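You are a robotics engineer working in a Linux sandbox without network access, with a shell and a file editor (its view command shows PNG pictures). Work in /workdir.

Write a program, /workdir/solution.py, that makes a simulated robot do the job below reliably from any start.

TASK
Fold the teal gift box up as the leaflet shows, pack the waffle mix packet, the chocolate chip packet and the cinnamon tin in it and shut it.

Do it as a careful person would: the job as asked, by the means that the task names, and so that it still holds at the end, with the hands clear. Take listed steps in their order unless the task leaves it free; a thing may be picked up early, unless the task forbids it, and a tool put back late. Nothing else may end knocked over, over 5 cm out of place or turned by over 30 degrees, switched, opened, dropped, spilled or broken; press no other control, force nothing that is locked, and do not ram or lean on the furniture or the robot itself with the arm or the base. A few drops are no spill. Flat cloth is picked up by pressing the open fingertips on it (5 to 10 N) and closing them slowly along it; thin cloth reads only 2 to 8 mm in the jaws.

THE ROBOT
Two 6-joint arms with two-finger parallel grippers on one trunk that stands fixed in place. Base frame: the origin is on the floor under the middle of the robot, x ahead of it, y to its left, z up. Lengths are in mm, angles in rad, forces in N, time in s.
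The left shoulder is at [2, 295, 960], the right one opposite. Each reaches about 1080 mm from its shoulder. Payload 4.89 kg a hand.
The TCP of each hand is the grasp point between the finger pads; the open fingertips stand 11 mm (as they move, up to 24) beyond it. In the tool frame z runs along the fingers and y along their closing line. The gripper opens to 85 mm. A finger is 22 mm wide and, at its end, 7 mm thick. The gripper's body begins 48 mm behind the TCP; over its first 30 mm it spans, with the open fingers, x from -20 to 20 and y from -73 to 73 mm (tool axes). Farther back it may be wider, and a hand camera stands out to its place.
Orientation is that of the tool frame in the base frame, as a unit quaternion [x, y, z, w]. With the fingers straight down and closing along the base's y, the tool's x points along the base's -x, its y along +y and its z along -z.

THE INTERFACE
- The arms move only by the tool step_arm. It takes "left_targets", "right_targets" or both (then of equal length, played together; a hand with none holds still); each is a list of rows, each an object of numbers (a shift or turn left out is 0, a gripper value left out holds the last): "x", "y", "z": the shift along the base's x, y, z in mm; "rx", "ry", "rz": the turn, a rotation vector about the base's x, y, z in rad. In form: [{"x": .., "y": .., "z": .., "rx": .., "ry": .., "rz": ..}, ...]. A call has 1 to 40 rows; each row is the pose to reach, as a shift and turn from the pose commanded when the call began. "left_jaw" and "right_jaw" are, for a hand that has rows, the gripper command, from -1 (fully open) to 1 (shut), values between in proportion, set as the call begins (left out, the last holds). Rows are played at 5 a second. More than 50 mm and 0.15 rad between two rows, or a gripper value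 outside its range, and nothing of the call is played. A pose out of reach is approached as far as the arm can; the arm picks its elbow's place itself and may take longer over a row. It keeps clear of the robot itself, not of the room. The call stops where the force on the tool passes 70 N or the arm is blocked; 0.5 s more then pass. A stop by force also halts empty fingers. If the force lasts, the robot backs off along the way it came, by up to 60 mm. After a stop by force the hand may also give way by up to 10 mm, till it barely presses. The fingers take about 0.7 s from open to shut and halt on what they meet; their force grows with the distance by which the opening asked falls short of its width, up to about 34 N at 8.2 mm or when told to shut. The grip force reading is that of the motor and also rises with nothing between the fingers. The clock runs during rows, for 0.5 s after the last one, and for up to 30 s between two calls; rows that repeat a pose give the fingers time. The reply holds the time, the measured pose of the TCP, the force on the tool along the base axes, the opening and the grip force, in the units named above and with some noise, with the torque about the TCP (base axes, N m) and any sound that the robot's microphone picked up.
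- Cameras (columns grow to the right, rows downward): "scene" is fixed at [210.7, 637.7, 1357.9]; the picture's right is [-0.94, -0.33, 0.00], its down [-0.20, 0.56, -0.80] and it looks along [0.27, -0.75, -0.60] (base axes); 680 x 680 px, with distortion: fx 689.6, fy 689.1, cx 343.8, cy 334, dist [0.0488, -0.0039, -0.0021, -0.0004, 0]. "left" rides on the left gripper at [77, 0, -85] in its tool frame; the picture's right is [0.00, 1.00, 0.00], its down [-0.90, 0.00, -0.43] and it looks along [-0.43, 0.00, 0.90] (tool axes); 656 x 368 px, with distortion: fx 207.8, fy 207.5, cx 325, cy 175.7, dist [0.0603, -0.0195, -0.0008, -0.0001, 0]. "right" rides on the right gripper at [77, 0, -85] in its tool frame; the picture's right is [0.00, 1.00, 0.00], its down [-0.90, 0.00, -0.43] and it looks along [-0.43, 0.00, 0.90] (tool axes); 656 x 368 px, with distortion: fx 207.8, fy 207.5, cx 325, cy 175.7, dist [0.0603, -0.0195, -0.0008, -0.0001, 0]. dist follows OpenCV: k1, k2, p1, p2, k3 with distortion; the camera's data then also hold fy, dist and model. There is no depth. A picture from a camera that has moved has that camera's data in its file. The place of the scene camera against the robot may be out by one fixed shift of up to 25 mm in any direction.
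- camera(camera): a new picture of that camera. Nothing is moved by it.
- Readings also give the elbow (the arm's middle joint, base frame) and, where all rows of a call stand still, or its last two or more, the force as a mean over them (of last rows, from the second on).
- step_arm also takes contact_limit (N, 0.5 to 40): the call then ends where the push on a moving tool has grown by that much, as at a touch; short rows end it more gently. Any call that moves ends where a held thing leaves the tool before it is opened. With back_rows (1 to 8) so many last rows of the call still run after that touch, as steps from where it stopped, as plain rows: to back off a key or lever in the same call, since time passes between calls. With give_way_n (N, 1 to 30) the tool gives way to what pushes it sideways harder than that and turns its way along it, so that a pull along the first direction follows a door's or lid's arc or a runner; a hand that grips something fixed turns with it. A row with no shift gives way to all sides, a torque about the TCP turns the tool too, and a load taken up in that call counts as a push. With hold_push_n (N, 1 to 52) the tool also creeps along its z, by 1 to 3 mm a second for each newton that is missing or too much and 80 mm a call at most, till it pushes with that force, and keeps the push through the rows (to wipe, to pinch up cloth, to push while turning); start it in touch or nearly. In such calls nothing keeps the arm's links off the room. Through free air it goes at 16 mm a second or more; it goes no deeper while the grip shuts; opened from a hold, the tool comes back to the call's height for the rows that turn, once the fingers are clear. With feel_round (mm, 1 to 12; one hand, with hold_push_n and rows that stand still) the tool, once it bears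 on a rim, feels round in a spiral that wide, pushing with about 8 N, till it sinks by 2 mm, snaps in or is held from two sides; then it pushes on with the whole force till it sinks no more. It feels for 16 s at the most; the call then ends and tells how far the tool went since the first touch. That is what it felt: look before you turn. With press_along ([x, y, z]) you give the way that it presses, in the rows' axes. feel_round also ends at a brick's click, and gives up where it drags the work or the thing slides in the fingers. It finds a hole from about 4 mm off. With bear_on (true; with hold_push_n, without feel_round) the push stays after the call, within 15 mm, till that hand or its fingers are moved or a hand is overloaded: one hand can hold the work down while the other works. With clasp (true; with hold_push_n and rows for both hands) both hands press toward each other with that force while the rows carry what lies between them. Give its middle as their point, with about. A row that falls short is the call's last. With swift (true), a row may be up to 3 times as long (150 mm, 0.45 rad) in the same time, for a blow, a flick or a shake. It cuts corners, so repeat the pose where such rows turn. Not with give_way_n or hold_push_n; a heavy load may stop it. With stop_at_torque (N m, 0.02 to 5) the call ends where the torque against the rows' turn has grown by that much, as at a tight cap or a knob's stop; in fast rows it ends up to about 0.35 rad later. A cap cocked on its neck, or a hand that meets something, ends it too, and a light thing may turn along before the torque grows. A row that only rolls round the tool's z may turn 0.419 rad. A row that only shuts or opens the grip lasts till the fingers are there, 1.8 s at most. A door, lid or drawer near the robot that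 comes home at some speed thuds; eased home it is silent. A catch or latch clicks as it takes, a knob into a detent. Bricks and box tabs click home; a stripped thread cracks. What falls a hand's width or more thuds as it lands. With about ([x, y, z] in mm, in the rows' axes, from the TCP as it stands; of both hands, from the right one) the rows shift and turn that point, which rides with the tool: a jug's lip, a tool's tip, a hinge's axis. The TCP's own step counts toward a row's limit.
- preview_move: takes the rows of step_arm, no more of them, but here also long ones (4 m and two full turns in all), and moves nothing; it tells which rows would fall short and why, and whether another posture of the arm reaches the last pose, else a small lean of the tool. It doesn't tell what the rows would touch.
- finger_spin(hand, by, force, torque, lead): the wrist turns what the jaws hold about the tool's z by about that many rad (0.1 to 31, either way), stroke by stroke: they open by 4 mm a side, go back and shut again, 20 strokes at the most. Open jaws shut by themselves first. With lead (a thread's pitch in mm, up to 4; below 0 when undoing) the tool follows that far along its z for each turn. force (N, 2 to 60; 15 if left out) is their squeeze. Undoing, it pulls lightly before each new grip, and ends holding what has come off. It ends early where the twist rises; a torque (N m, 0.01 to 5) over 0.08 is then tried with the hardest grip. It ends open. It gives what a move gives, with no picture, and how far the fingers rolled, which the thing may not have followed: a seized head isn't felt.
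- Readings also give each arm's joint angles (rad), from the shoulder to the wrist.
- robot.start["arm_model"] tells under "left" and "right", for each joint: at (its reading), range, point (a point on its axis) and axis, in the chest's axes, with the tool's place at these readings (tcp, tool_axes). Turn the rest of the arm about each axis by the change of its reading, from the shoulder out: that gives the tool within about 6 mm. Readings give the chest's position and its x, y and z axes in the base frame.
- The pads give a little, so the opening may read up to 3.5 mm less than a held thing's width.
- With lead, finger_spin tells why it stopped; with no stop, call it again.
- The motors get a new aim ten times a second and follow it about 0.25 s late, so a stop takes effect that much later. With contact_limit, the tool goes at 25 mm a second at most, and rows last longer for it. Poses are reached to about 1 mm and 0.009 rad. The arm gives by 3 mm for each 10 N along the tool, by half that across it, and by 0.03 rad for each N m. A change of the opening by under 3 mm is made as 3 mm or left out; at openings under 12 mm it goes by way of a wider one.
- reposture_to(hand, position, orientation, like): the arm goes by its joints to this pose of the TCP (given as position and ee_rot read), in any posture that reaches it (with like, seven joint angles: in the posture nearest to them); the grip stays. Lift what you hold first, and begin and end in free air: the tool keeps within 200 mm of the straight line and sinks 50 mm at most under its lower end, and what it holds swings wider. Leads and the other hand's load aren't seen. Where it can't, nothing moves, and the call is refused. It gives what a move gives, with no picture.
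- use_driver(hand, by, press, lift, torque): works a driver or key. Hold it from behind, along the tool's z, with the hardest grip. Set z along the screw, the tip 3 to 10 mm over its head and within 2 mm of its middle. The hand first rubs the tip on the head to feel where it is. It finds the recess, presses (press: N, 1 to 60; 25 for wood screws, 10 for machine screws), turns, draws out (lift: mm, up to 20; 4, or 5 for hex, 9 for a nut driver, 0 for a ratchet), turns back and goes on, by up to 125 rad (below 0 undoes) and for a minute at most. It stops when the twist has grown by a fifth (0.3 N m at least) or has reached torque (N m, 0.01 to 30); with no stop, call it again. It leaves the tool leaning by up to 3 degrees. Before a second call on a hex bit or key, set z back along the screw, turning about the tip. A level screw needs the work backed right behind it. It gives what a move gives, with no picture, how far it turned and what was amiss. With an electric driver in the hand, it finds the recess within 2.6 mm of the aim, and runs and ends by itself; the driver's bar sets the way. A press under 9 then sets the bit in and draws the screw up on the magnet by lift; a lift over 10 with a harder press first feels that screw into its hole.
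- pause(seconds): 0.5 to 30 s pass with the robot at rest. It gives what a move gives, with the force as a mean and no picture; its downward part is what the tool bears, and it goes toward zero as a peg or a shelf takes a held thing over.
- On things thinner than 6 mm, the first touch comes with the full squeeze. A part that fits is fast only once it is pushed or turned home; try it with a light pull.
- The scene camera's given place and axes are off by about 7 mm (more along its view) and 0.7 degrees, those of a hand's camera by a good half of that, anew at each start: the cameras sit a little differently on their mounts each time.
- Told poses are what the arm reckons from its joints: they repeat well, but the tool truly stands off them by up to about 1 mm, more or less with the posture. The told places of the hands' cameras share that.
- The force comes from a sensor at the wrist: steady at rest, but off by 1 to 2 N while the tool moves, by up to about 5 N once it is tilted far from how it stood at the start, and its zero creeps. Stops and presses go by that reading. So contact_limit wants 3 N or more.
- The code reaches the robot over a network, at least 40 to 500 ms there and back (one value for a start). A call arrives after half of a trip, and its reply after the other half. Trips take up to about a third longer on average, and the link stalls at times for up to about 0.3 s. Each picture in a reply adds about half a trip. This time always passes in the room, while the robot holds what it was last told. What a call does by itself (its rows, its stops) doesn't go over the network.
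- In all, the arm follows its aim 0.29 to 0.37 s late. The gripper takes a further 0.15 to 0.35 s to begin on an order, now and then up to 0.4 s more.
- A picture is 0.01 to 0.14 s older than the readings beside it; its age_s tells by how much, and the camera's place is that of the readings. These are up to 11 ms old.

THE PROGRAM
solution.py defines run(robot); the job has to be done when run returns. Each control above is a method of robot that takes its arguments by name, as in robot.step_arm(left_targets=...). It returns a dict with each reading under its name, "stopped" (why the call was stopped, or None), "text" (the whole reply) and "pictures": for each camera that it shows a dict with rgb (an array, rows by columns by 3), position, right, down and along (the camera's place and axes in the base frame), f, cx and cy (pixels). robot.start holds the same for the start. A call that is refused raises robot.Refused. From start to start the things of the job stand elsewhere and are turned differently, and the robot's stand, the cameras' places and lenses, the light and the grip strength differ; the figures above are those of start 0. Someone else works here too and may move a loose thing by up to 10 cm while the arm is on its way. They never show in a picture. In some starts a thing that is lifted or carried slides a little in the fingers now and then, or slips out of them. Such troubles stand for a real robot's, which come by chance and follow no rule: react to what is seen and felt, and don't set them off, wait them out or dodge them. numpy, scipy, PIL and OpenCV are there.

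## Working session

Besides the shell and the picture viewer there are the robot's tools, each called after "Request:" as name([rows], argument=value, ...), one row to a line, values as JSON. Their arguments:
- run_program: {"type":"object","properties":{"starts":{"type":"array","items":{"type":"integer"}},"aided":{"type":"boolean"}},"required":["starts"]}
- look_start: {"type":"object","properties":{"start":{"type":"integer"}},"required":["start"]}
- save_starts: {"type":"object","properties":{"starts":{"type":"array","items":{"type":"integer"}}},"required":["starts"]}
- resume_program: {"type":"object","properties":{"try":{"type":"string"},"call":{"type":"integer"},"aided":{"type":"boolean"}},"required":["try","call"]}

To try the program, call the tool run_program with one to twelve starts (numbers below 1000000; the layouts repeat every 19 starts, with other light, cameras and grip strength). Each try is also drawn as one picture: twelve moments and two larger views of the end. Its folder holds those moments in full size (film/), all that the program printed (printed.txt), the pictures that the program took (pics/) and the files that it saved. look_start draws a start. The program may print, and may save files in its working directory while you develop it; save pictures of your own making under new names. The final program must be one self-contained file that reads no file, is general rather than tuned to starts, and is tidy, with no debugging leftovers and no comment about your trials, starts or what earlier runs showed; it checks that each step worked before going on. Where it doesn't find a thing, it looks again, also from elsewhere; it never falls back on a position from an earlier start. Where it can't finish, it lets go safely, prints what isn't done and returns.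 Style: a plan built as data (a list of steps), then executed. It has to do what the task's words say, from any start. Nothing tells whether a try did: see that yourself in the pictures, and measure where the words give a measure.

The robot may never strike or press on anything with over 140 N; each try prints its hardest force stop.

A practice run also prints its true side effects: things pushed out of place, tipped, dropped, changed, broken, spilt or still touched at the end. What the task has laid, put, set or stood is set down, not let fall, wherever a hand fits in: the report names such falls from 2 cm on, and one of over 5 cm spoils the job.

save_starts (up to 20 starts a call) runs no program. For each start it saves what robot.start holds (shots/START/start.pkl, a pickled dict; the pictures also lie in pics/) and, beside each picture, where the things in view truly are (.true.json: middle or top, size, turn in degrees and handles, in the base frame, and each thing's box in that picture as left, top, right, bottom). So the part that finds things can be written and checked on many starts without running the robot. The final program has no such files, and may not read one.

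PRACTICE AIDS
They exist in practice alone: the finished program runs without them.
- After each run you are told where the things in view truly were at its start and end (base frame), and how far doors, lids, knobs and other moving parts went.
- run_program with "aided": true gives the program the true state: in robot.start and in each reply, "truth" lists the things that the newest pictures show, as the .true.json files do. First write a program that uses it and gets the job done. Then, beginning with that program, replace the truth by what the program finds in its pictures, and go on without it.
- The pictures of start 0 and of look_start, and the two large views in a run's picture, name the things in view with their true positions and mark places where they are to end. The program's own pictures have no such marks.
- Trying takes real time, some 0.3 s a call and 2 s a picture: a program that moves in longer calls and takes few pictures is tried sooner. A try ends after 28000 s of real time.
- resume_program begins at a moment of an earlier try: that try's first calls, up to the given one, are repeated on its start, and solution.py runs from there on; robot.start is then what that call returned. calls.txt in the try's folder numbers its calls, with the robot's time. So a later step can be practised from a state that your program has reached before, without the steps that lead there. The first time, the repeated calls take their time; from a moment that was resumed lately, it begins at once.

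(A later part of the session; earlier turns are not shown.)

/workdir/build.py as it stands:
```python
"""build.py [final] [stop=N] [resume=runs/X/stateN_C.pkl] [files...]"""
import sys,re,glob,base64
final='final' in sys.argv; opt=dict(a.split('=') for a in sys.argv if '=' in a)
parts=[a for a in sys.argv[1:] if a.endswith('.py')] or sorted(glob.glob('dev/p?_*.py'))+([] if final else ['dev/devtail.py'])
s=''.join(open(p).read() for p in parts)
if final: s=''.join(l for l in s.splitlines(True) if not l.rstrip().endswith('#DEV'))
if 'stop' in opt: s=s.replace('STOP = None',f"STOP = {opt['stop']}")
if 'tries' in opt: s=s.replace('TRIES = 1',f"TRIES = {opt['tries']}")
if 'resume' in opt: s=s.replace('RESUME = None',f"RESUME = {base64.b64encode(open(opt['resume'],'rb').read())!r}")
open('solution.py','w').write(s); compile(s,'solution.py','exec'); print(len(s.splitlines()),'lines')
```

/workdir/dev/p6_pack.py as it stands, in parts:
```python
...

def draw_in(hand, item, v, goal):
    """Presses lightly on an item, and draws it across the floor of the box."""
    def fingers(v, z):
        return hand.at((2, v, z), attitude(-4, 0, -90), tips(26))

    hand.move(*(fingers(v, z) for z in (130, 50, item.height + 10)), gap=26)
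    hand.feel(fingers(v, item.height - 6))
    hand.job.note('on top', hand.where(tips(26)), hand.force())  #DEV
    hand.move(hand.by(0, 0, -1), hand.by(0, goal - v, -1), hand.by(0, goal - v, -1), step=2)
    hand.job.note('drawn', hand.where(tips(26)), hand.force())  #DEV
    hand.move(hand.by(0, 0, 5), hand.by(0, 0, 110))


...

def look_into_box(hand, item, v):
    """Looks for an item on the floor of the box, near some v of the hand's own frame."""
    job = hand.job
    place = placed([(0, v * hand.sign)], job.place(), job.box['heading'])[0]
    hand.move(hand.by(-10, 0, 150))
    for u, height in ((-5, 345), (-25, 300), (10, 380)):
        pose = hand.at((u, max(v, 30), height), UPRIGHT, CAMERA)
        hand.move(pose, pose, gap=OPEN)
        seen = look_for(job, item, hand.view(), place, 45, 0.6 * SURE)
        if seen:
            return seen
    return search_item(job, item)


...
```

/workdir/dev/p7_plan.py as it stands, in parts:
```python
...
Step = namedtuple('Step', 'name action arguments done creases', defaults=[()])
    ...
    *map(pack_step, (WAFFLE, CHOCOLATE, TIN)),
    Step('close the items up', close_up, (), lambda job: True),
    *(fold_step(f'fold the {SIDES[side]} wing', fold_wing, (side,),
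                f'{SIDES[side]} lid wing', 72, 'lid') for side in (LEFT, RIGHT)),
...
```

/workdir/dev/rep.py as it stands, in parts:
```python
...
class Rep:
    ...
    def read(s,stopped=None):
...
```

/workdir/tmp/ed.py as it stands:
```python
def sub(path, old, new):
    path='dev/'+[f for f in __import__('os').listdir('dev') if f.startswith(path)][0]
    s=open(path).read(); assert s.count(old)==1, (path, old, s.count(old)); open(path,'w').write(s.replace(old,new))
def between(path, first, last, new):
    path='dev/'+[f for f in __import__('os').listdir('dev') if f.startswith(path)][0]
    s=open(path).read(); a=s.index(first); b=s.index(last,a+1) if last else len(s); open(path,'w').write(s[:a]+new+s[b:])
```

```bash
cd /workdir && cat dev/p4_*.py dev/devtail.py
```

```text
# ---------------------------------------------------------------- looking about

TABLE_HEIGHT = 740     # a first guess; the pictures and a touch settle it


class Job:
    """The robot, and all that is known about the work."""

    def __init__(self, robot):
        self.robot, self.reply = robot, robot.start
        self.hands = {sign: Hand(self, sign) for sign in SIDES}
        self.box = flat_box(0, 0, TABLE_HEIGHT, 0)
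        self.table = None
        self.sightings = {}
        self.latched = set()
        self.clicks = 0

    def place(self):
        return vec(self.box['x'], self.box['y'])

    def free_height(self):
        """The height above the table from which the fingertips are clear of the box."""
        return 130 if self.box['back wall'] < 10 else 250


def stand_by(hand, *places):
    """Takes a hand out of the way of the other one, which is to work at some places."""
    job = hand.job
    aside = max([400] + [hand.sign * place[1] + 300 for place in places])
    rest = hand.over(vec(480, aside * hand.sign, job.box['z'] + 260), attitude(0, 0, -90))
    short = hand.sign * (rest.place[1] - hand.aim.place[1])
    if short > 20 or hand.aim.place[2] < rest.place[2] - 60:
        hand.lift_to(job.free_height())
        hand.move(rest)


def view_from(hand, x, y, height, roll=-90, tilt=0):
    """A picture with the camera at a place in the base frame, this high above the table."""
    axes = turn(Z, roll) @ attitude(tilt)
    pose = hand.over(vec(x, y, hand.job.box['z'] + height), axes, CAMERA)
    hand.lift_to(hand.job.free_height())
    hand.move(pose, pose, gap=OPEN)
    return hand.view()


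def scan(job, height, shift=0):
    """Pictures of the whole work area."""
    views = []
    for hand in job.hands.values():
        stand_by(hand.other)
        views += [view_from(hand, 480 + shift, hand.sign * (y + shift), height)
                  for y in (60, 230, 400)]
    return views


def survey(job):
    """Finds the blank, the table and the items, and calibrates the cameras on the blank."""
    views = scan(job, 300)
    box = find_blank(views, job.box['z'])
    if box is None:
        views += scan(job, 420, 40)
        box = find_blank(views, job.box['z'])
    require(box, 'the flat box was not found')
    x, y = placed([(50, 0)], vec(box['x'], box['y']), box['heading'])[0]
    for hand in job.hands.values():
        stand_by(hand.other)
        views += [view_from(hand, x - 30, y, 280, 0, 12),
                  view_from(hand, x, y - 30 * hand.sign, 280, 90, 12)]
    mounts = [hand.mount for hand in job.hands.values()]
    fit = fit_box(views, box, dict(x=20, y=20, z=20, heading=5), (14, 10, 6, 4, 3), mounts)
    require(fit.share > 0.75, 'the pictures of the flat box do not agree')
    job.box = fit.box
    job.table = Table(views, job.box)
    guesses = [guess_item(job, item, views)[0] for item in ITEMS]

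    job.box['z'] = feel_height(job, hand, guesses) - CARD
    job.box = fit_box(views, job.box, dict(x=20, y=20, heading=5), (8, 4, 3), mounts).box
    job.table = Table(views, job.box)
    job.sightings = {}
    for item in ITEMS:
        job.sightings[item] = search_item(job, item, views)
    job.surveyed(views)  #DEV


def feel_height(job, hand, sightings):
    """Touches the blank where no item lies."""
    def room(spot):
        place = placed([spot], job.place(), job.box['heading'])[0]
        return min(place[0] - 230, *(np.linalg.norm(place - seen.place) for seen in sightings))

    spot = placed([max([(0, 0), (85, 0), (50, 50), (50, -50), (150, 0)], key=room)],
                  job.place(), job.box['heading'])[0]
    at = [hand.over(vec(*spot, job.box['z'] + height), attitude()) for height in (130, 40, 20, -20)]
    hand.move(*at[:3], gap=SHUT)
    hand.feel(at[3])
    height = hand.pose().place[2] - tip_depth(SHUT)
    hand.lift_to(130)
    return height


def unclaimed(job, item, grid):
    """The cells at which no other item is known to lie."""
    return ~grid.cover(footprint(other, *seen[:2], 8) for other, seen in job.sightings.items()
                       if other is not item and ITEMS.index(other) < ITEMS.index(item))


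def guess_item(job, item, views):
    """Where an item may be by each of some views, the likeliest place first."""
    grid, table = Grid(*REACHED, 3), job.table
    open_top = table.grid.room(table.large) < 16
    open_top = cv2.resize((open_top & table.top).astype(np.uint8), grid.xy.shape[1::-1]) > 0
    allowed = open_top & unclaimed(job, item, grid)
    return sorted((find_item(item, view, job.box['z'], grid, allowed) for view in views),
                  key=lambda seen: -seen.score)


def look_for(job, item, view, place, radius, least=SURE):
    """The item's sighting near a place, or None."""
    grid = Grid(place - radius - 60, place + radius + 60, 2)
    near = np.linalg.norm(grid.xy - place, axis=-1) < radius
    seen = find_item(item, view, job.box['z'] + 1, grid, near & unclaimed(job, item, grid))
    job.saw(item, seen)  #DEV
    return seen if seen.score > least else None


def look_down_at(job, item, place, height):
    hand = job.hands[1 if place[1] > 0 else -1]
    stand_by(hand.other)
    height = max(height, job.free_height() + 110)
    view = view_from(hand, np.clip(place[0], 380, 680), place[1] + 0.12 * height * hand.sign, height)
    return look_for(job, item, view, place, 130)


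def search_item(job, item, views=()):
    """Finds an item in the given pictures or in new ones, and confirms a doubtful find."""
    for height, shift in ((0, 0), (360, -50), (420, 70)):
        views = scan(job, height, shift) if height else views
        guesses = guess_item(job, item, views)
        for guess in guesses[:3]:
            job.saw(item, guess)  #DEV
            if guess.score > SURE + 0.08:
                return guess
            seen = guess.score > 0.1 and look_down_at(job, item, guess.place, 240)
            if seen:
                return seen
    raise Trouble(f'the {item.name} was not found')


def find_again(job, item):
    return look_down_at(job, item, job.sightings[item].place, 300) or search_item(job, item)


# ---------------------------------------------------------------- handling the items

GRASP_TILT = -18     # the wrist leans toward the camera's side, and so away from the open lid
CARRY = 34           # how high an item is carried over the table
SQUEEZE = 4          # how far the opening asked lies under an item's width


def grasp_pose(hand, item, place, roll, lift=0):
    """The pose in which a hand holds an item whose underside is lift above the table."""
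    return hand.over(vec(*place, hand.job.box['z'] + 7 + lift),
                     turn(Z, roll) @ attitude(GRASP_TILT), tips(item.width))


def rolls_for(hand, item, heading):
    """The rolls at which a hand's jaws close across an item."""
    if item is TIN:
        return range(-135, 46, 15)
    return [roll for roll in wrap(heading * hand.sign, 180) + vec(-180, 0) if -145 < roll < 55]


def crowding(job, hand, item, pose):
    """How far the open gripper would cut into the room that other things need."""
    balls = hand.balls(pose, item.width + 20)
    rotations, shifts = panel_frames(job.box)
    card = np.einsum('nij,nj->ni', rotations[EDGE_OWNER], EDGE_PLACE) + shifts[EDGE_OWNER]
    things = [card[card[:, 2] > job.box['z'] + 6]]
    cells = job.table.grid.points(job.box['z'] + 8)
    things.append(cells[job.table.large | job.table.grid.cover(
        footprint(other, *seen[:2]) for other, seen in job.sightings.items() if other is not item)])
    things = np.vstack(things)
    things = things[np.linalg.norm(things[:, :2] - pose.place[:2], axis=1) < 200]
    gaps = np.linalg.norm(things[:, None] - balls[:, :3], axis=-1) - balls[:, 3]
    return max(0, 6 - gaps.min(initial=6))


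def choose_grasp(job, item, seen, also=None):
    """The hand and roll for taking an item, or None; also is a place that it must reach too."""
    places = [seen.place] + ([also[0]] if also else [])
    leftward = np.mean([place[1] for place in places]) - job.box['y']
    options = []
    for hand in job.hands.values():
        for roll in rolls_for(hand, item, seen.heading):
            cost = (10 * crowding(job, hand, item, grasp_pose(hand, item, seen.place, roll))
                    - hand.sign * leftward / 20 + abs(roll + 30) / 20)
            options.append((cost, hand, roll))
    for _, hand, roll in sorted(options, key=lambda option: option[0]):
        stand_by(hand.other, *places)
        pose = grasp_pose(hand, item, seen.place, roll)
        poses = [drawn_back(pose, 110), pose]
        if also:
            parked = grasp_pose(hand, item, also[0], -also[1])
            poses += [parked, drawn_back(parked, 110)]
        if hand.reaches(*poses):
            return hand, roll
    return None


def hover(hand, pose):
    """Brings the open hand to a place from which it sees what it will grip in a pose."""
    above, height = drawn_back(pose, 105), hand.job.free_height()
    if np.linalg.norm(above.place - hand.aim.place) > 30:
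        hand.lift_to(height)
        hand.move(shifted(above, Z * (height - 105)))
    hand.move(above, above, gap=OPEN)


def pick(job, item, also=None):
    """Looks at an item from close by and grips it. Returns the hand."""
    for _ in range(5):
        aim = job.sightings[item]
        grasp = choose_grasp(job, item, aim, also)
        require(grasp, f'the {item.name} is out of reach')
        hand, roll = grasp
        hover(hand, grasp_pose(hand, item, aim.place, roll))
        seen = look_for(job, item, hand.view(), aim.place, 110) or find_again(job, item)
        job.sightings[item] = seen
        turned = 0 if item is TIN else wrap(seen.heading - aim.heading, 180) * hand.sign
        if np.linalg.norm(seen.place - aim.place) < 12 and abs(turned) < 10:
            break
    else:
        raise Trouble(f'the {item.name} does not stay in one place')
    pose = grasp_pose(hand, item, seen.place, roll + turned)
    hover(hand, pose)
    hand.move(drawn_back(pose, 70), drawn_back(pose, 30), step=20, gap=item.width + 20)
    require(not hand.move(pose, step=4, contact_limit=5), f'a finger met the {item.name}')
    hand.stay(2, gap=item.width - SQUEEZE)
    job.note('gripped', item.name, hand.name, round(roll), hand.gap(), hand.reading('gripper_force'))  #DEV
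    hand.holding = item
    return hand


def carry(hand, *poses, step=30, **options):
    """Moves a held item. Where it is stays unsure, with a score of 0, till it is seen again."""
    job, item = hand.job, hand.holding
    try:
        touched = hand.move(*poses, step=step, **options)
    finally:
        job.sightings[item] = Sighting(hand.pose().place[:2], job.sightings[item].heading, 0)
        job.note('carried', hand.gap(), hand.reading('gripper_force'))  #DEV
        if hand.gap() < item.width - SQUEEZE + 1.5:
            hand.holding = None
    require(hand.holding, f'the {item.name} is not in the fingers')
    return touched


def set_down(hand, slack):
    """Lowers a held item till it rests on something, and opens the fingers by slack."""
    item = hand.holding
    hand.move(hand.by(0, 0, 3 - hand.where(tips(item.width))[2]), step=2, contact_limit=3)
    hand.job.note('down', hand.where(tips(item.width)), hand.force(), bool(hand.job.reply['stopped']))  #DEV
    hand.stay(2, gap=item.width + slack)
    hand.holding = None


def in_the_way(job):
    needed = job.table.needed(job.box)
    return [item for item, seen in job.sightings.items()
            if (needed & job.table.grid.cover([footprint(item, *seen[:2], 5)])).any()]


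def clear_space(job):
    """Puts aside the items that lie where the box will be worked on."""
    for _ in range(2 * len(ITEMS)):
        if not in_the_way(job):
            return
        item = max(in_the_way(job), key=lambda item: item.length)
        for place, heading in job.table.parking(item, job.sightings, job.table.needed(job.box)):
            if choose_grasp(job, item, job.sightings[item], (place, heading)):
                break
        else:
            raise Trouble(f'there is no place for the {item.name}')
        hand = pick(job, item, (place, heading))
        carry(hand, hand.by(0, 0, CARRY))
        carry(hand, *(grasp_pose(hand, item, place, -heading, lift) for lift in (CARRY, 9)))
        set_down(hand, 16)
        above = drawn_back(hand.aim, 105)
        hand.move(drawn_back(hand.aim, 30), above, above)
        job.sightings[item] = look_for(job, item, hand.view(), place, 60) or search_item(job, item)


# ---------------------------------------------------------------- laying the blank ready

def look_at_blank(job, hand):
    """Measures the flat blank anew."""
    stand_by(hand.other)
    x, y = placed([(60, 0)], job.place(), job.box['heading'])[0]
    views = [view_from(hand, x, y + 10 * hand.sign, 330, -90, 14)]
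    for _ in range(2):
        box = find_blank(views, job.box['z'])
        fit = box and fit_box(views, box, dict(x=20, y=20, heading=5), (14, 8, 4, 3))
        if fit and fit.share > 0.8 and fit.matched > 150:
            job.box = fit.box
            job.fitted('blank', fit)  #DEV
            return views[0]
        views = scan(job, 330)
    raise Trouble('the flat box was not found again')


def blank_ready(job, slack=1):
    x, y, heading = vec(*job.place() - job.table.stations()[0], wrap(job.box['heading'])) / slack
    return -9 < x < 6 and abs(y) < 10 and abs(heading) < 4


def corner_pose(hand, end, quarters, place, heading, height, margin):
    """A shut finger in the corner between a side flap and the ear at one end of it."""
    half_u, half_v = (7, 11) if quarters % 2 else (11, 7)
    corner = (end * (56.7 + half_u + margin), hand.sign * (140 + half_v + margin))
    return hand.over(vec(*placed([corner], place, heading)[0], hand.job.box['z'] + height),
                     turn(Z, heading * hand.sign + 90 * quarters) @ attitude(0, 2))


def push_blank(job, way):
    """Takes the blank along a way, caged between two fingers that skim the table."""
    start, heading = job.place(), wrap(job.box['heading'])
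    paths = {}
    for hand in (job.hands[RIGHT], job.hands[LEFT]):
        end = hand.sign * (1 if heading > 0 else -1)
        quarters = round((-55 - (heading + way[-1][1]) / 2 * hand.sign) / 90)
        paths[hand] = [corner_pose(hand, end, quarters, *leg, 0, 0.7)
                       for leg in [(start, heading)] + way]
        above = [corner_pose(hand, end, quarters, start, heading, height, 12)
                 for height in (130, 20, 7, -6)]
        hand.lift_to(130)
        hand.move(*above[:3], gap=SHUT)
        hand.feel(above[3])
        paths[hand] = [shifted(pose, Z * hand.where()[2]) for pose in paths[hand]]
    if move_together({hand: poses + poses[-1:] for hand, poses in paths.items()}, 5):
        (job.box['x'], job.box['y']), job.box['heading'] = way[-1]
    for hand in job.hands.values():
        hand.move(hand.by(0, 3, 3), hand.by(0, 6, 130))


def slide_blank(job):
    """Slides and turns the blank till its front wall faces the robot."""
    for _ in range(5):
        view = look_at_blank(job, job.hands[RIGHT])
        for item, seen in job.sightings.items():
            job.sightings[item] = look_for(job, item, view, seen.place, 130) or seen
        if in_the_way(job):
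            clear_space(job)
        elif blank_ready(job):
            return
        else:
            push_blank(job, job.table.slide(job.box, job.table.stations()[0]))


# ================= development only
import time as _time, base64 as _b64
RESUME = None; STOP = None; TRIES = 1
class _Robot:
    def __init__(s, r): s.r, s.n, s.start, s.Refused, s.truth, s.fresh, s.clock = r, 0, r.start, r.Refused, {}, set(), 0; s.take(r.start)
    def take(s, o):
        t = o.get('truth'); s.clock = o.get('clock', s.clock)
        if t:
            t = {x['name'].replace('teal gift box ', ''): x for x in (t.get('things', t) if isinstance(t, dict) else t)}
            s.truth.update(t); s.fresh |= set(t)
    def __getattr__(s, k):
        def f(**kw):
            if k == 'step_arm': s.fresh = set()
            o = getattr(s.r, k)(**kw); s.n += 1; s.take(o); return o
        return f
_log = None
def _note(job, *a):
    global _log
    _log = _log or open('log.txt', 'w')
    print(f'[{job.robot.n}]', *[round(x, 1) if isinstance(x, float) else x for x in a], file=_log, flush=True)
def _told(job, hand, reply, rows, options):
    ex = [l for l in reply['text'].split('\n') if not l.startswith(('clock', 'left_', 'right_', 'chest', 'left joints', 'right joints', 'stops so far')) and 'changed by as much' not in l]
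    f = np.linalg.norm(hand.reading('ft_force'))
    if ex or (f > 12 and 'hold_push_n' not in options and len(rows) > 1): job.note('  #', hand.name, ' | '.join(ex)[:170], hand.where(), 'F', hand.force())
def _saw(job, item, seen):
    t = job.robot.truth.get(item.name)
    job.note('saw', item.name[:4], seen.place, round(seen.heading), 'score %.2f' % seen.score, *(['err', seen.place - t['centre'][:2], round(wrap(seen.heading - t['yaw'], 180)), 'tilt', t['tilt']] if t else []))
def _short(n): return ''.join(w[0] for w in n.split()) if n != 'lid' else 'lid'
def _fitted(job, tag, fit, views=None):
    b, T = fit.box, job.robot.truth; t = T.get('teal gift box'); s = ''
    if t and 'teal gift box' in job.robot.fresh: s = 'err ' + str(vec(b['x'] - t['centre'][0], b['y'] - t['centre'][1], wrap(b['heading'] - t['yaw'] - 90))) + (f" tilt {t['tilt']}" if t['tilt'] else '')
    ang = []
    for n in CREASES:
        tr = T[n]['now'] if n in job.robot.fresh else None
        if abs(b[n]) > 2.5 or (tr is not None and abs(tr) > 2.5):
            ang.append(f"{_short(n)}={b[n]:.0f}" + ('?' if tr is None else '' if abs(tr - b[n]) < 2.5 else f'({tr:.0f})'))
    if views: pickle.dump(dict(views=[vars(v) | dict(rgb=v.rgb.astype(np.uint8)) for v in views], prior=job.box, box=b, truth={k: T[k] for k in job.robot.fresh}), open(f'look{job.robot.n}.pkl', 'wb'))
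    job.note('LOOK', tag, vec(b['x'], b['y'], b['heading']), s, f'n={fit.matched} {fit.share:.2f}', *ang)
def _surveyed(job, views):
    t = job.table; job.fitted('survey', Fit(job.box, {}, 0, 0))
    job.note('z', job.box['z'], 'table', t.near, t.right, t.left, *t.stations(), *[h.mount for h in job.hands.values()])
    pickle.dump(dict(views=[vars(v) | dict(rgb=v.rgb.astype(np.uint8)) for v in views], box=job.box, truth=job.robot.truth), open('survey.pkl', 'wb'))
def _state(job):
    return dict(box=job.box, table=job.table and {k: (np.packbits(v), v.shape) if isinstance(v, np.ndarray) else v for k, v in vars(job.table).items() if k != 'grid'},
                sightings={i.name: tuple(s) for i, s in job.sightings.items()}, latched=job.latched,
                hands={k: (h.mount, tuple(h.aim), h.holding) for k, h in job.hands.items()}, reply={k: v for k, v in job.reply.items() if k not in ('pictures', 'truth')},
                extra={k: v for k, v in vars(job).items() if k not in ('robot', 'reply', 'hands', 'box', 'table', 'sightings', 'packed', 'latched')})
_was = {}
def _begins(job, number, step):
    job.robot.camera(camera='scene')
    for k, t in job.robot.truth.items():
        if 'leaflet' in k or 'platter' in k or k == 'teal gift box':
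            now = vec(*t['centre'][:2], t['yaw'])
            if k in _was and k != 'teal gift box' and np.abs(now - _was[k]).max() > 1: job.note('!!!!! MOVED', k, now - _was[k])
            _was[k] = now
    if number == 1: job.note('watching', list(_was))
    job.note('=====', number, step and step.name, 't', round(job.robot.clock), 'real', round(_time.time() - _T0))
    pickle.dump((number, job.robot.n, _state(job)), open(f'state{number}_{job.robot.n}.pkl', 'wb'))
    if STOP is not None and number >= STOP: raise _Stop
def _skips(job, number):
    if not RESUME: return False
    n, job.robot.n0, st = pickle.loads(_b64.b64decode(RESUME))
    if number == 0:
        job.robot.n = job.robot.n0; I = {i.name: i for i in ITEMS}
        job.box, job.latched, job.reply = st['box'], st['latched'], st['reply']; vars(job).update(st['extra'])
        job.table = Table.__new__(Table); job.table.grid = Grid(*REACHED, 4)
        for k, v in st['table'].items(): setattr(job.table, k, np.unpackbits(v[0])[:np.prod(v[1])].reshape(v[1]) > 0 if isinstance(v, tuple) else v)
        job.sightings = {I[k]: Sighting(*v) for k, v in st['sightings'].items()}
        for k, (m, a, h) in st['hands'].items(): job.hands[k].mount, job.hands[k].aim, job.hands[k].holding = m, Pose(*a), h
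    return number < n
def _peek(job, tag, hand):
    job.robot.camera(camera='scene'); job.robot.camera(camera=hand.name); T = job.robot.truth; t = T['teal gift box']
    job.note('peek', tag, vec(t['centre'][0] - job.box['x'], t['centre'][1] - job.box['y'], wrap(t['yaw'] + 90 - job.box['heading'])), 'tilt', t['tilt'], *[f"{_short(n)}={T[n]['now']:.0f}" for n in CREASES if n in job.robot.fresh and abs(T[n]['now'] - job.box[n]) > 4], hand.force())
Job.peek = _peek
Job.gives_up = lambda job, attempt: attempt >= TRIES
Job.where_from = lambda job: ' > '.join(f'{f.name}:{f.lineno}' for f in traceback.extract_tb(__import__('sys').exc_info()[2])[1:])
class _Stop(BaseException): pass
Job.note, Job.told, Job.saw, Job.fitted, Job.surveyed, Job.begins, Job.skips = _note, _told, _saw, _fitted, _surveyed, _begins, _skips
_run = run
def run(robot):
    global _T0; _T0 = _time.time()
    try: _run(_Robot(robot))
    except _Stop: pass
```

```bash
cd /workdir && cat dev/p1_*.py dev/p2_*.py; cat tmp/ed.py; cat tmp/ext2.py
```

```text
# ---------------------------------------------------------------- pictures

class View:
    """One picture of a hand camera, with the places of the grippers that hide parts of it."""

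    def __init__(self, picture, mount, balls):
        self.rgb = np.asarray(picture['rgb'], np.float32)
        self.told_eye = np.array(picture['position'], float)
        self.told_axes = np.array([picture[axis] for axis in ('right', 'down', 'along')], float)
        self.focal = vec(picture['f'], picture.get('fy', picture['f']))
        self.centre = vec(picture['cx'], picture['cy'])
        self.lens = np.array(picture.get('dist', [0] * 5), float)
        self.mount = mount
        self.balls = balls[np.linalg.norm(balls[:, :3] - self.told_eye, axis=1) > balls[:, 3]]

    def place(self, mount=None):
        """The camera's true place and axes; mount is its shift and turn from the told ones."""
        mount = self.mount if mount is None else mount
        fix = Rotation.from_rotvec(mount[3:], degrees=True).as_matrix()
        return self.told_eye + mount[:3] @ self.told_axes, fix @ self.told_axes

    def pixels(self, points):
        """Where points of the base frame show; far outside the picture if they don't."""
        eye, axes = self.place()
        x, y, depth = np.moveaxis((points - eye) @ axes.T, -1, 0)
        ahead = depth > 0.45 * np.hypot(x, y)
        x, y = (np.where(ahead, c / np.maximum(depth, 1e-6), 0) for c in (x, y))
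        k1, k2, p1, p2, k3 = self.lens
        r2 = x * x + y * y
        gain = 1 + r2 * (k1 + r2 * (k2 + r2 * k3))
        bent = np.stack([x * gain + 2 * p1 * x * y + p2 * (r2 + 2 * x * x),
                         y * gain + 2 * p2 * x * y + p1 * (r2 + 2 * y * y)], -1)
        return np.where(ahead[..., None], bent * self.focal + self.centre, -99).astype(np.float32)

    def shows(self, points):
        """Which points lie in the picture with no gripper in front of them."""
        pixels = self.pixels(points)
        inside = np.all((pixels > 1) & (pixels < vec(*self.rgb.shape[1::-1]) - 2), axis=-1)
        eye = self.place()[0]
        rays, toward = points - eye, self.balls[:, :3] - eye
        distance = np.linalg.norm(rays, axis=-1, keepdims=True)
        along = rays @ toward.T / distance
        miss = (toward ** 2).sum(axis=1) - along ** 2
        hidden = (miss < self.balls[:, 3] ** 2) & (along > 0) & (along < distance + 30)
        return inside & ~hidden.any(axis=-1)

    def colours(self, points):
        """The colours at a two-dimensional array of points."""
        return cv2.remap(self.rgb, self.pixels(points), None, cv2.INTER_LINEAR)

    def ray_grid(self, step):
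        """Unit rays through an even spread of pixels."""
        rows, columns = self.rgb.shape[:2]
        grid = np.mgrid[3:columns - 3:step, 3:rows - 3:step].reshape(2, -1).T
        plain = cv2.undistortPoints(((grid - self.centre) / self.focal)[:, None],
                                    np.eye(3), self.lens)[:, 0]
        return unit(np.column_stack([plain, np.ones(len(plain))])) @ self.place()[1]


def tealness(colours):
    """From 0 for the table and for grey things to 1 for the card, in light or shade."""
    red, green = colours[..., 0], colours[..., 1]
    return np.clip(((green - red) / (green + red + 8) + 0.02) / 0.18, 0, 1)


# ---------------------------------------------------------------- measuring the box

def find_edges(view, box, reach):
    """Matches the box's outline, as it should show, to the picture within reach pixels.

    Returns for each match the outline sample, its place on the face toward the camera, the
    weight and, in the camera's axes, the plane of sight in which the edge was found; then the
    number of samples that should show against the surroundings.
    """
    frames = rotations, shifts = panel_frames(box)
    eye, axes = view.place()
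    own = rotations[EDGE_OWNER]
    points = np.einsum('nij,nj->ni', own, EDGE_PLACE) + shifts[EDGE_OWNER]
    face = np.sign(np.einsum('ni,ni->n', own[:, :, 2], eye - points))[:, None] * CARD / 2
    points = points + face * own[:, :, 2]
    outward = np.einsum('nij,nj->ni', own, EDGE_NORMAL)
    distance = np.linalg.norm(points - eye, axis=1, keepdims=True)
    across = unit(np.cross(np.cross(outward, own[:, :, 2]), points - eye))
    across *= np.sign(np.einsum('ni,ni->n', across, outward))[:, None]
    pixel = across * distance / view.focal[0]
    middle = points - face * own[:, :, 2]
    before, behind = (cast(frames, eye, middle + side * 2.5 * pixel - eye)[0] for side in (-1, 1))
    free = behind < 0
    bend = np.abs(np.einsum('ni,ni->n', own[:, :, 2], rotations[behind][:, :, 2]))
    fit = (before == EDGE_OWNER) & (free | (bend < cos(35)))
    fit &= view.shows(points + 3 * pixel) & view.shows(points - 3 * pixel)
    chosen = np.flatnonzero(fit)
    if not len(chosen):
        return chosen, np.zeros((0, 3)), np.zeros(0), np.zeros((0, 3)), 0

    offsets = np.arange(-reach - 3, reach + 3.1, 0.5)
    strips = points[chosen, None] + offsets[:, None] * pixel[chosen, None]
    colours = cv2.blur(view.colours(strips), (3, 1))
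    teal, green = tealness(colours), np.log(colours[..., 1] + 12)
    inner, outer = slice(2, -10), slice(10, -2)
    free = free[chosen, None]
    shade = np.abs(green[:, 4:-8] - green[:, 8:-4]) * np.minimum(teal[:, inner], teal[:, outer])
    strength = np.where(free, teal[:, inner] - teal[:, outer], np.minimum(4 * shade, 1))
    signal = np.where(free, colours[..., 1] - colours[..., 0], green)
    slope = signal[:, 5:-7] - signal[:, 7:-5]
    slope = np.where(free, np.maximum(slope, 0), np.abs(slope))
    slope = slope / (slope.max(axis=1, keepdims=True) + 1e-6)
    offsets = offsets[6:-6]
    score = strength * (0.3 + slope) * (1 - 0.4 * np.abs(offsets) / reach)
    best = np.where(view.shows(strips[:, outer]), score, 0).argmax(axis=1)
    near = slope ** 2 * (np.abs(offsets - offsets[best, None]) < 1.6)
    found = (near * offsets).sum(axis=1) / (near.sum(axis=1) + 1e-9)
    good = (strength[np.arange(len(best)), best] > 0.5) & (np.abs(offsets[best]) < reach)

    chosen, found = chosen[good], found[good, None]
    sight = unit(points[chosen] + found * pixel[chosen] - eye)
    normal = unit(across[chosen] - sight * np.einsum('ni,ni->n', across[chosen], sight)[:, None])
    planes = normal @ axes.T * view.focal[0] / distance[chosen]
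    weights = np.where(free[good, 0], 1, 0.5)
    return chosen, EDGE_PLACE[chosen] + face[chosen] * Z, weights, planes, free.sum()


Fit = namedtuple('Fit', 'box doubt matched share')


def fit_box(views, box, leeway, reaches=(10, 6, 4, 3), mounts=()):
    """Adjusts the values named in leeway (each with its spread) till the outline fits.

    The camera mounts given are adjusted too, in place. The result tells the remaining doubt
    of each value, and the number and the share of the silhouette's samples that fit.
    """
    names, count = list(leeway), len(leeway)
    spread = np.concatenate([list(leeway.values())] + [[3, 3, 3, .3, .3, .3]] * len(mounts))
    prior = np.concatenate([[box[name] for name in names], np.zeros(6 * len(mounts))])
    values = np.concatenate([prior[:count], *mounts])

    def state(values):
        return {**box, **dict(zip(names, values))}

    def misses(values):
        rotations, shifts = panel_frames(state(values))
        trial = {id(mount): values[count + 6 * k:][:6] for k, mount in enumerate(mounts)}
        result = []
        for view, (chosen, places, _, planes, _) in zip(views, matches):
            eye, axes = view.place(trial.get(id(view.mount)))
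            owners = EDGE_OWNER[chosen]
            points = np.einsum('nij,nj->ni', rotations[owners], places) + shifts[owners]
            result.append(np.einsum('ni,ni->n', (points - eye) @ axes.T, planes))
        return np.concatenate(result)

    for reach in reaches:
        matches = [find_edges(view, state(values), reach) for view in views]
        trust = np.concatenate([match[2] for match in matches]) ** 2 / 4
        miss = misses(values)
        slopes = np.column_stack([(misses(values + step) - miss) / step.sum()
                                  for step in np.diag(spread / 100)])
        change = np.zeros(len(values))
        for scale in np.geomspace(reach, max(0.7, reach / 5), 6):
            weights = trust / (1 + ((miss + slopes @ change) / scale) ** 2) ** 2
            stiffness = slopes.T @ (weights[:, None] * slopes) + np.diag(spread ** -2.0)
            change = -np.linalg.solve(stiffness, slopes.T @ (weights * miss)
                                      + (values - prior) / spread ** 2)
        values = values + change
        for k, mount in enumerate(mounts):
            mount[:] = values[count + 6 * k:][:6]
    doubt = np.sqrt(np.diag(np.linalg.inv(stiffness)))
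    fit_box.last = (matches, misses(values))  #DEV
    matched = int(((np.abs(misses(values)) < 1.5) & (trust == 1 / 4)).sum())
    expected = sum(match[4] for match in matches)
    return Fit(state(values), dict(zip(names, doubt)), matched, matched / max(expected, 1))


class Likeness:
    """Scores states of the box by how well its panels cover evenly lit teal in some views."""

    def __init__(self, views, box, step=4):
        self.parts = []
        middle = box_frame(box)[0] + 60 * Z
        for view in views:
            eye, rays = view.place()[0], view.ray_grid(step)
            rays = rays[np.linalg.norm(np.cross(rays, middle - eye), axis=1) < 300]
            rays = rays[view.shows(eye + 300 * rays)]
            if len(rays):
                colours = view.colours(eye + 300 * rays[:, None])[:, 0]
                self.parts.append((eye, rays, tealness(colours), np.log(colours[:, 1] + 12)))

    def score(self, box):
        frames, total = panel_frames(box), 0
        for eye, rays, teals, shades in self.parts:
            owners = cast(frames, eye, rays)[0]
            for panel in np.unique(owners[owners >= 0]):
                teal, shade = teals[owners == panel], shades[owners == panel]
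                unlike = np.abs(shade - np.median(shade[teal >= np.median(teal)])) / 0.4
                total += (teal * (1 - 0.7 * np.minimum(unlike, 1))).sum()
                if panel != INDEX['floor']:     # the items may hide the floor
                    total -= (1 - teal).sum()
        return total

    def search(self, box, options, rounds=1):
        """Tries the options of each value in turn, and keeps what is clearly better."""
        best = self.score(box)
        for _ in range(rounds):
            for name, values in options.items():
                scores = [self.score({**box, name: value}) for value in values]
                if max(scores) > best + 6:
                    best, box = max(scores), {**box, name: float(values[np.argmax(scores)])}
        return box


# ---------------------------------------------------------------- the things on the table

class Grid:
    """Square cells on a level plane; rows go along x and columns along y."""

    def __init__(self, low, high, step):
        self.low, self.step = vec(*low), step
        axes = (np.arange(a, b, step) for a, b in zip(low, high))
        self.xy = np.stack(np.meshgrid(*axes, indexing='ij'), -1).astype(float)

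    def points(self, z):
        return np.dstack([self.xy, np.full(self.xy.shape[:2], z)])

    def shown(self, view, z):
        """The cells that a view shows."""
        coarse = view.shows(self.points(z)[::3, ::3]).astype(np.uint8)
        return cv2.erode(cv2.resize(coarse, self.xy.shape[1::-1]), np.ones((3, 3))) > 0

    def cover(self, outlines):
        """The cells inside any of some outlines."""
        mask = np.zeros(self.xy.shape[:2], np.uint8)
        for outline in outlines:
            cells = (np.asarray(outline)[:, :2] - self.low) / self.step
            cv2.fillPoly(mask, [np.round(cells[:, ::-1] * 16).astype(np.int32)], 1, shift=4)
        return mask > 0

    def room(self, mask):
        """For each cell, the distance to the nearest one outside the mask."""
        return cv2.distanceTransform(np.pad(mask, 1).astype(np.uint8), cv2.DIST_L2,
                                     5)[1:-1, 1:-1] * self.step

    def peak(self, values):
        cell = np.unravel_index(np.argmax(values), values.shape)
        return float(values[cell]), self.xy[cell]


REACHED = (140, -560), (920, 620)     # the part of the table that the hands can work on
SHOULDER = vec(2, 295)                # the left one, from above


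def stencil(step, radius):
    return Grid([-(radius // step) * step] * 2, [radius + 0.1] * 2, step)


def placed(points, place, heading):
    """Points of a thing's own plane in the base frame's x and y."""
    return np.asarray(points, float)[:, :2] @ turn(Z, heading)[:2, :2].T + place[:2]


def blank_outlines(place, heading):
    return [placed(panel.outline, place, heading) for panel in PANELS]


def find_blank(views, z):
    """Roughly where the flat blank lies, or None."""
    grid = Grid(*REACHED, 5)
    votes, seen = 0, 0
    for view in views:
        shown = grid.shown(view, z)
        votes = votes + shown * (2 * tealness(view.colours(grid.points(z))) - 1)
        seen = seen + shown
    votes = (votes / np.maximum(seen, 1)).astype(np.float32)
    found = []
    for heading in range(-180, 180, 4):
        shape = stencil(5, 290).cover(blank_outlines(vec(0, 0), heading)).astype(np.float32)
        match = cv2.filter2D(votes, -1, shape / shape.sum(), borderType=cv2.BORDER_CONSTANT)
        found.append((*grid.peak(match), heading))
    score, place, heading = max(found, key=lambda entry: entry[0])
    return flat_box(*place, z, heading) if score > 0.55 else None


Item = namedtuple('Item', 'name length width height channels')
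WAFFLE = Item('waffle mix packet', 80, 44, 18, (0.3, 0.7, -1))
CHOCOLATE = Item('chocolate chip packet', 70, 36, 17, (1, -1, 0))
TIN = Item('cinnamon tin', 40, 40, 17, (0, 0, -1))
ITEMS = (CHOCOLATE, WAFFLE, TIN)     # the most distinct one first
SURE = 0.36                          # the contrast from which a close view is trusted

Sighting = namedtuple('Sighting', 'place heading score')


def rim_probes(item):
    """Stretches of points on an item's rim, and of points on the white within it."""
    if item is TIN:
        angles = np.arange(0, 360, 7.5).reshape(8, 6)
        around = np.stack([cos(angles), sin(angles)], -1)
        return 23 * around, 16.5 * around
    share = np.linspace(0.05, 0.95, 10)

    def frame(a, b):
        stretches = [[(sign * a * s, side * b) for s in share]
                     for sign in (1, -1) for side in (1, -1)]
        return np.array(stretches + [[(sign * a, b * (2 * s - 1)) for s in share]
                                     for sign in (1, -1)])

    a, b = item.length / 2, item.width / 2
    return frame(a - 1.5, b - 1.2), frame(a - 8.5, b - 8)


def rim_signal(item, colours):
    """High on the item's rim and low on its label."""
    return np.log(colours + 6) @ np.array(item.channels, np.float32)


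def weakest(contrasts):
    return np.sort(contrasts, axis=0)[:2].mean(axis=0)


def find_item(item, view, z, grid, allowed=True):
    """The best match for an item that rests at height z, at a cell of the grid."""
    top = z + item.height
    colours = view.colours(grid.points(top))
    signal = rim_signal(item, colours)
    allowed = (allowed & (grid.room(grid.shown(view, top)) > item.width / 2)
               & (grid.room(tealness(cv2.blur(colours, (3, 3))) < 0.9) > item.width / 2 - 7))
    rims, labels = rim_probes(item)
    radius = int(item.length / 1.6 / grid.step) + 2
    best = Sighting(vec(0, 0), 0, -1)
    for heading in [0] if item is TIN else range(0, 180, 9):
        contrasts = []
        for rim, label in zip(rims, labels):
            kernel = np.zeros((2 * radius + 1,) * 2, np.float32)
            for points, weight in ((rim, 1), (label, -1)):
                cells = np.round(placed(points, vec(0, 0), heading) / grid.step).astype(int)
                np.add.at(kernel, tuple((cells + radius).T), weight / len(points))
            contrasts.append(cv2.filter2D(signal, -1, kernel))
        score, place = grid.peak(np.where(allowed, weakest(contrasts), -1))
        if score > best.score:
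            best = Sighting(place, heading, score)
    return sharpen(item, view, top, best) if best.score > 0 else best


def sharpen(item, view, top, sighting):
    """Refines a sighting to a fraction of a millimetre."""
    probes = np.array(rim_probes(item))
    heights = np.full(probes.shape[:3], float(top))
    if item is TIN:     # its white side shows too, so the near rim is probed at its foot
        heights[0] -= item.height * (probes[0] @ (view.place()[0][:2] - sighting.place) > 0)

    def contrasts(pose):
        points = np.column_stack([placed(probes.reshape(-1, 2), pose, pose[2]), heights.ravel()])
        rim, label = rim_signal(item, view.colours(points[None])).reshape(probes.shape[:3]).mean(axis=2)
        return rim - label if view.shows(points).mean() > 0.9 else np.full(len(rim), -1.0)

    moves = np.array(np.meshgrid(*[(0, -1, 1)] * 3)).reshape(3, -1).T * (1, 1, item is not TIN)
    pose = vec(*sighting.place, sighting.heading)
    for step in (1.5, 1.5, 1, 0.5):
        pose = max(pose + step * moves,
                   key=lambda trial: np.sqrt(np.maximum(contrasts(trial), 0)).sum())
    return Sighting(pose[:2], pose[2], float(weakest(contrasts(pose))))


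def rectangle(u_low, u_high, v_low, v_high):
    return [(u_low, v_low), (u_high, v_low), (u_high, v_high), (u_low, v_high)]


def footprint(item, place, heading, margin=0):
    a, b = item.length / 2 + margin, item.width / 2 + margin
    if item is TIN:
        return placed([(a * cos(k), a * sin(k)) for k in range(0, 360, 30)], place, 0)
    return placed(rectangle(-a, a, -b, b), place, heading)


def table_edge(layers, start):
    """Going down from row start, the row at which the wood ends all along it."""
    step = layers[:, :-4] - layers[:, 4:]
    change = np.abs(step[..., 0] - step[..., 2]) + 0.2 * np.abs(step[..., 1])
    strength = np.zeros(start)
    for row in range(start):
        known = change[:, row][np.isfinite(change[:, row])]
        if len(known) > 30:
            strength[row] = np.quantile(known, 0.25)
    row = np.flatnonzero(strength >= min(0.6 * strength.max(), 0.12))[-1]
    table_edge.log.append(vec(strength[max(row - 4, 0):row + 1].max(), strength.max(), strength[row + 3:].max(initial=0)) * 10)  #DEV
    return row + 1


table_edge.log = []  #DEV
class Table:
    """The table's near and right edge, and what stands on it besides the things of the job."""

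    def __init__(self, views, box):
        self.grid = grid = Grid(*REACHED, 4)
        x, y = grid.xy[..., 0], grid.xy[..., 1]
        apart = grid.room(~grid.cover(blank_outlines(vec(box['x'], box['y']), box['heading'])))
        layers = np.array([np.log(cv2.blur(view.colours(grid.points(box['z'])), (2, 2)) + 6)
                           for view in views])
        layers[~np.array([grid.shown(view, box['z']) & (apart > 5) for view in views])] = np.nan

        row, column = ((vec(box['x'], box['y']) - grid.low) / grid.step).astype(int)
        row = table_edge(layers[:, :, max(column - 35, 0):column + 110], row)
        column = table_edge(layers[:, row + 3:row + 95].swapaxes(1, 2), column)
        self.near, self.right = grid.xy[row, column]
        self.top = (x > self.near) & (y > self.right)

        bare = self.bare_wood(views, layers, self.top & (apart < 120))
        other = (~bare & (apart > 6) & self.top).astype(np.uint8)
        other = cv2.morphologyEx(other, cv2.MORPH_CLOSE, np.ones((2, 2)))
        cv2.fillPoly(other, cv2.findContours(other, cv2.RETR_EXTERNAL, cv2.CHAIN_APPROX_NONE)[0], 1)
        self.large = cv2.morphologyEx(other, cv2.MORPH_OPEN, np.ones((17, 17))) > 0
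        self.clear = (bare | (apart < 8)) & self.top & ~self.large
        beside = self.large & (x < self.near + 340) & (y > box['y'])
        self.left = y[beside].min(initial=REACHED[1][1])

    @staticmethod
    def bare_wood(views, layers, around):
        """The cells that look like those around the blank, each in its brightest view."""
        tint = np.full(layers.shape[1:], -9.0)
        for view, layer in zip(views, layers):
            wood = layers[[other.mount is view.mount for other in views]][:, around].reshape(-1, 3)
            layer = layer - np.median(wood[wood[:, 1] >= np.nanmedian(wood[:, 1])], axis=0)
            brighter = layer[..., 1] > tint[..., 1]
            tint[brighter] = layer[brighter]
        warmth = tint[..., 0] - tint[..., 2]
        return (warmth > -0.2) & (warmth < 0.45) & (tint[..., 1] > -0.8)

    def far(self, low, high):
        """How far ahead the table is free between two values of y."""
        x, y = self.grid.xy[..., 0], self.grid.xy[..., 1]
        strip = (y > max(low, self.right + 30)) & (y < min(high, self.left - 20))
        return x[self.large & strip & (x > self.near + 340)].min(initial=REACHED[1][0])

    def stations(self):
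        """Where the box is to stand for its front wall, for its back wall, and for the rest."""
        y = min(max(20, self.right + 205), self.left - 230)
        far = self.far(y - 110, y + 110)
        x = min(max(self.near + 145, 440), far - 300)
        last_y = max(min(y, self.left - 270, 0), self.right + 150)
        last_x = max(min(self.far(last_y - 130, last_y + 130) - 210, 475), x)
        return vec(x, y), vec(min(x, max(far - 345, 348)), y), vec(last_x, last_y)

    def slide(self, box, goal):
        """Places and headings by which the flat blank gets to goal, clear of the large things."""
        start, heading = vec(box['x'], box['y']), wrap(box['heading'])
        count = int(max(np.linalg.norm(goal - start) / 20, abs(heading) / 5)) + 2
        middle, way = vec(50, 0, 0)[None], []
        for share in np.linspace(0, 1, count + 1)[1:]:
            turned = heading * (1 - share)
            place = (placed(middle, start, heading) * (1 - share) + placed(middle, goal, 0) * share
                     - placed(middle, vec(0, 0), turned))[0]
            for _ in range(30):
                corners = placed(CORNERS, place, turned)
                tip = corners[corners[:, 0].argmax()]
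                excess = vec(tip[0] + 22 - self.far(tip[1] - 100, tip[1] + 100),
                             corners[:, 1].max() + 10 - self.left)
                place = place - np.clip(excess, 0, 5)
            way.append((place, turned))
        return way + [(goal, 0)]

    def needed(self, box):
        """The cells over which the box and the fingertips will pass."""
        first, second, last = self.stations()
        start, outlines = (vec(box['x'], box['y']), box['heading']), []
        for place, heading in [start, *self.slide(box, first), (second, 0)]:
            outlines += blank_outlines(place, heading)
            outlines.append(placed(rectangle(-95, 95, -180, 180), place, heading))
        outlines += [placed(rectangle(-150, -100, -75, 75), first, 0),
                     placed(rectangle(250, 330, -75, 75), second, 0),
                     placed(rectangle(-25, 25, -245, 245), last, 0),
                     placed(rectangle(-130, 170, -170, 170), last, 0)]
        outlines += [placed(rectangle(-60, 60, -212, 212), place, 0)
                     for place in np.linspace(second, last, 8)]
        return self.grid.cover(outlines)

    def parking(self, item, sightings, needed):
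        """Places and headings for an item, the best first: out of the way, with room to grip."""
        grid, start = self.grid, sightings[item].place
        prints = {other: footprint(other, *seen[:2], 14) for other, seen in sightings.items()}
        clear = (self.clear | grid.cover(prints.values())) & ~self.large
        others = grid.cover(footprint(other, *seen[:2]) for other, seen in sightings.items()
                            if other is not item)
        free = grid.room(clear & self.top & ~needed & ~others)
        roomy = grid.room((clear | ~self.top) & ~others)
        from_shoulder = np.linalg.norm(np.abs(grid.xy) - SHOULDER, axis=-1)
        options = []
        for heading in (0, 90):
            shape = stencil(grid.step, 60)
            body = shape.cover([footprint(item, vec(0, 0), heading)]).astype(np.uint8)
            reach = item.width / 2 + 16
            jaws = shape.cover([placed(rectangle(-11, 11, -reach, reach), vec(0, 0), heading)])
            margin = np.minimum(cv2.erode(free, body), cv2.erode(roomy, jaws.astype(np.uint8)))
            merits = np.minimum(margin, 22) - 0.012 * np.linalg.norm(grid.xy - start, axis=-1)
            usable = (margin > 0) & (grid.xy[..., 0] > 330) & (from_shoulder > 400)
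            for _ in range(4):
                if usable.any():
                    merit, place = grid.peak(np.where(usable, merits, -99))
                    options.append((merit, place, heading))
                    usable &= np.linalg.norm(grid.xy - place, axis=-1) > 80
        Table.merit = [round(option[0]) for option in sorted(options, key=lambda option: -option[0])]  #DEV
        return [option[1:] for option in sorted(options, key=lambda option: -option[0])]
def sub(path, old, new):
    path='dev/'+[f for f in __import__('os').listdir('dev') if f.startswith(path)][0]
    s=open(path).read(); assert s.count(old)==1, (path, old, s.count(old)); open(path,'w').write(s.replace(old,new))
def between(path, first, last, new):
    path='dev/'+[f for f in __import__('os').listdir('dev') if f.startswith(path)][0]
    s=open(path).read(); a=s.index(first); b=s.index(last,a+1) if last else len(s); open(path,'w').write(s[:a]+new+s[b:])
import sys,re; exec(open('dev/tv.py').read())
for d in sys.argv[1:]:
    for n,f in sorted((int(re.findall(r'look(\d+)',f)[0]),f) for f in glob.glob(d+'/look*.pkl')):
        D=pickle.load(open(f,'rb')); T=D['truth']; b=D['box']; s=''
        t=T.get('teal gift box'); o,h=(vec(*t['centre'][:2]),t['yaw']+90) if t else (vec(b['x'],b['y']),b['heading'])
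        for it in (WAFFLE,CHOCOLATE,TIN):
            if it.name in T:
                P=(footprint(it,vec(*T[it.name]['centre'][:2]),T[it.name]['yaw'])-o)@turn(Z,h)[:2,:2]
                s+=f" {it.name[0:2]} u{P[:,0].min():4.0f}..{P[:,0].max():3.0f} v{P[:,1].min():4.0f}..{P[:,1].max():3.0f}"
        print(n,o,h,s)
```

```bash
cd /workdir && python3 - <<'E'
exec(open('tmp/ed.py').read())
between('p6','def draw_in(','def look_into_box(','')
sub('p7',"    Step('close the items up', close_up, (), lambda job: True),\n",'')
E
python3 build.py tries=4 stop=12 resume=runs/061_start100/state10_188.pkl
```

```text
2128 lines
```

Request:
resume_program(try="061_start100", call=188, aided=true)

```text
start 100: the program ran to its end; ended at 618 s after 111 calls; force stops 0; side effects: gift right side is still touched; gift right inner is still touched; picture: runs/064_start100/film.png
truly, at the start (base frame, mm): teal gift box middle [428.0, 49.0, 741.0], turned -105.0 degrees; waffle mix packet middle [653.0, 227.0, 749.0], turned 54.0 degrees; teal gift box inside top [431.0, 48.0, 742.0], turned -105.0 degrees; chocolate chip packet middle [585.0, -194.0, 748.0], turned -66.0 degrees; cinnamon tin middle [761.0, -188.0, 748.0], turned 133.0 degrees; teal gift box left back ear middle [537.0, 137.0, 741.0], turned to 0.0 degrees (shut 90.0, open 0.0); teal gift box left wall top middle [467.0, 196.0, 741.0], turned to 0.0 degrees (shut 90.0, open 0.0); teal gift box left outer wall middle [459.0, 165.0, 741.0], turned to -0.0 degrees (shut 90.0, open 0.0); teal gift box left inner wall middle [475.0, 225.0, 741.0], turned to 0.0 degrees (shut 90.0, open 0.0); teal gift box left lid wing middle [619.0, 106.0, 741.0], turned to 0.0 degrees (shut 90.0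, open 0.0); teal gift box back wall middle [510.0, 27.0, 741.0], turned to -0.0 degrees (shut 90.0, open 0.0); teal gift box left front ear middle [376.0, 180.0, 741.0], turned to -0.0 degrees (shut 90.0, open 0.0); teal gift box lid middle [591.0, 6.0, 741.0], turned to -0.0 degrees (shut 90.0, open 0.0); sausage patty middle [548.0, 391.0, 753.0], turned -87.0 degrees; teal gift box right lid wing middle [565.0, -95.0, 741.0], turned to 0.0 degrees (shut 90.0, open 0.0); cheese square middle [464.0, 390.0, 751.0], turned -87.0 degrees
truly, at the end (base frame, mm): teal gift box middle [489.0, 1.0, 741.0], turned -92.0 degrees; waffle mix packet middle [653.0, 227.0, 749.0], turned 54.0 degrees; teal gift box inside top [493.0, 1.0, 742.0], turned -92.0 degrees; chocolate chip packet middle [599.0, -211.0, 748.0], turned 180.0 degrees; cinnamon tin middle [761.0, -188.0, 748.0], turned 133.0 degrees; teal gift box right inner wall middle [487.0, -85.0, 771.0], turned to 93.7 degrees (shut 90.0, open 0.0); teal gift box right outer wall middle [487.0, -90.0, 771.0], turned to 89.6 degrees (shut 90.0, open 0.0); teal gift box right wall top middle [487.0, -87.0, 800.0], turned to 86.8 degrees (shut 90.0, open 0.0); teal gift box right front ear middle [455.0, -86.0, 769.0], turned to 89.5 degrees (shut 90.0, open 0.0); teal gift box right back ear middle [519.0, -88.0, 769.0], turned to 89.5 degrees (shut 90.0, open 0.0); teal gift box right lid wing middle [547.0, -104.0, 856.0], turned to -0.3 degrees (shut 90.0, open 0.0); teal gift box front wall middle [433.0, 3.0, 770.0], turned to 88.6 degrees (shut 90.0, open 0.0); teal gift box back wall middle [546.0, 0.0, 770.0], turned to 89.3 degrees (shut 90.0, open 0.0); teal gift box lid middle [549.0, 0.0, 854.0],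 turned to -2.6 degrees (shut 90.0, open 0.0); teal gift box tuck flap middle [554.0, 0.0, 935.0], turned to -0.1 degrees (shut 90.0, open 0.0); teal gift box left inner wall middle [492.0, 88.0, 771.0], turned to 92.8 degrees (shut 90.0, open 0.0)
truly, parts that move: teal gift box left back ear turns from 90 (shut) to 0 (open) degrees: 0 at the start, -20.9 to 163.8 on the way, 89.5 at the end; teal gift box left wall top turns from 90 (shut) to 0 (open) degrees: 0 at the start, -0.3 to 103.7 on the way, 87.6 at the end; teal gift box left outer wall turns from 90 (shut) to 0 (open) degrees: -0 at the start, -10.1 to 90.5 on the way, 89.6 at the end; teal gift box left inner wall turns from 90 (shut) to 0 (open) degrees: 0 at the start, -0.1 to 101.5 on the way, 92.8 at the end; teal gift box left lid wing turns from 90 (shut) to 0 (open) degrees: 0 at the start, -1.1 to 1 on the way, -1.1 at the end; teal gift box back wall turns from 90 (shut) to 0 (open) degrees: -0 at the start, -0 to 113.4 on the way, 89.3 at the end; teal gift box left front ear turns from 90 (shut) to 0 (open) degrees: -0 at the start, -18 to 162.7 on the way, 89.5 at the end; teal gift box lid turns from 90 (shut) to 0 (open) degrees: -0 at the start, -39.2 to 49.7 on the way, -2.6 at the end
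fold and lock the right wall: the finger missed the side flap
```

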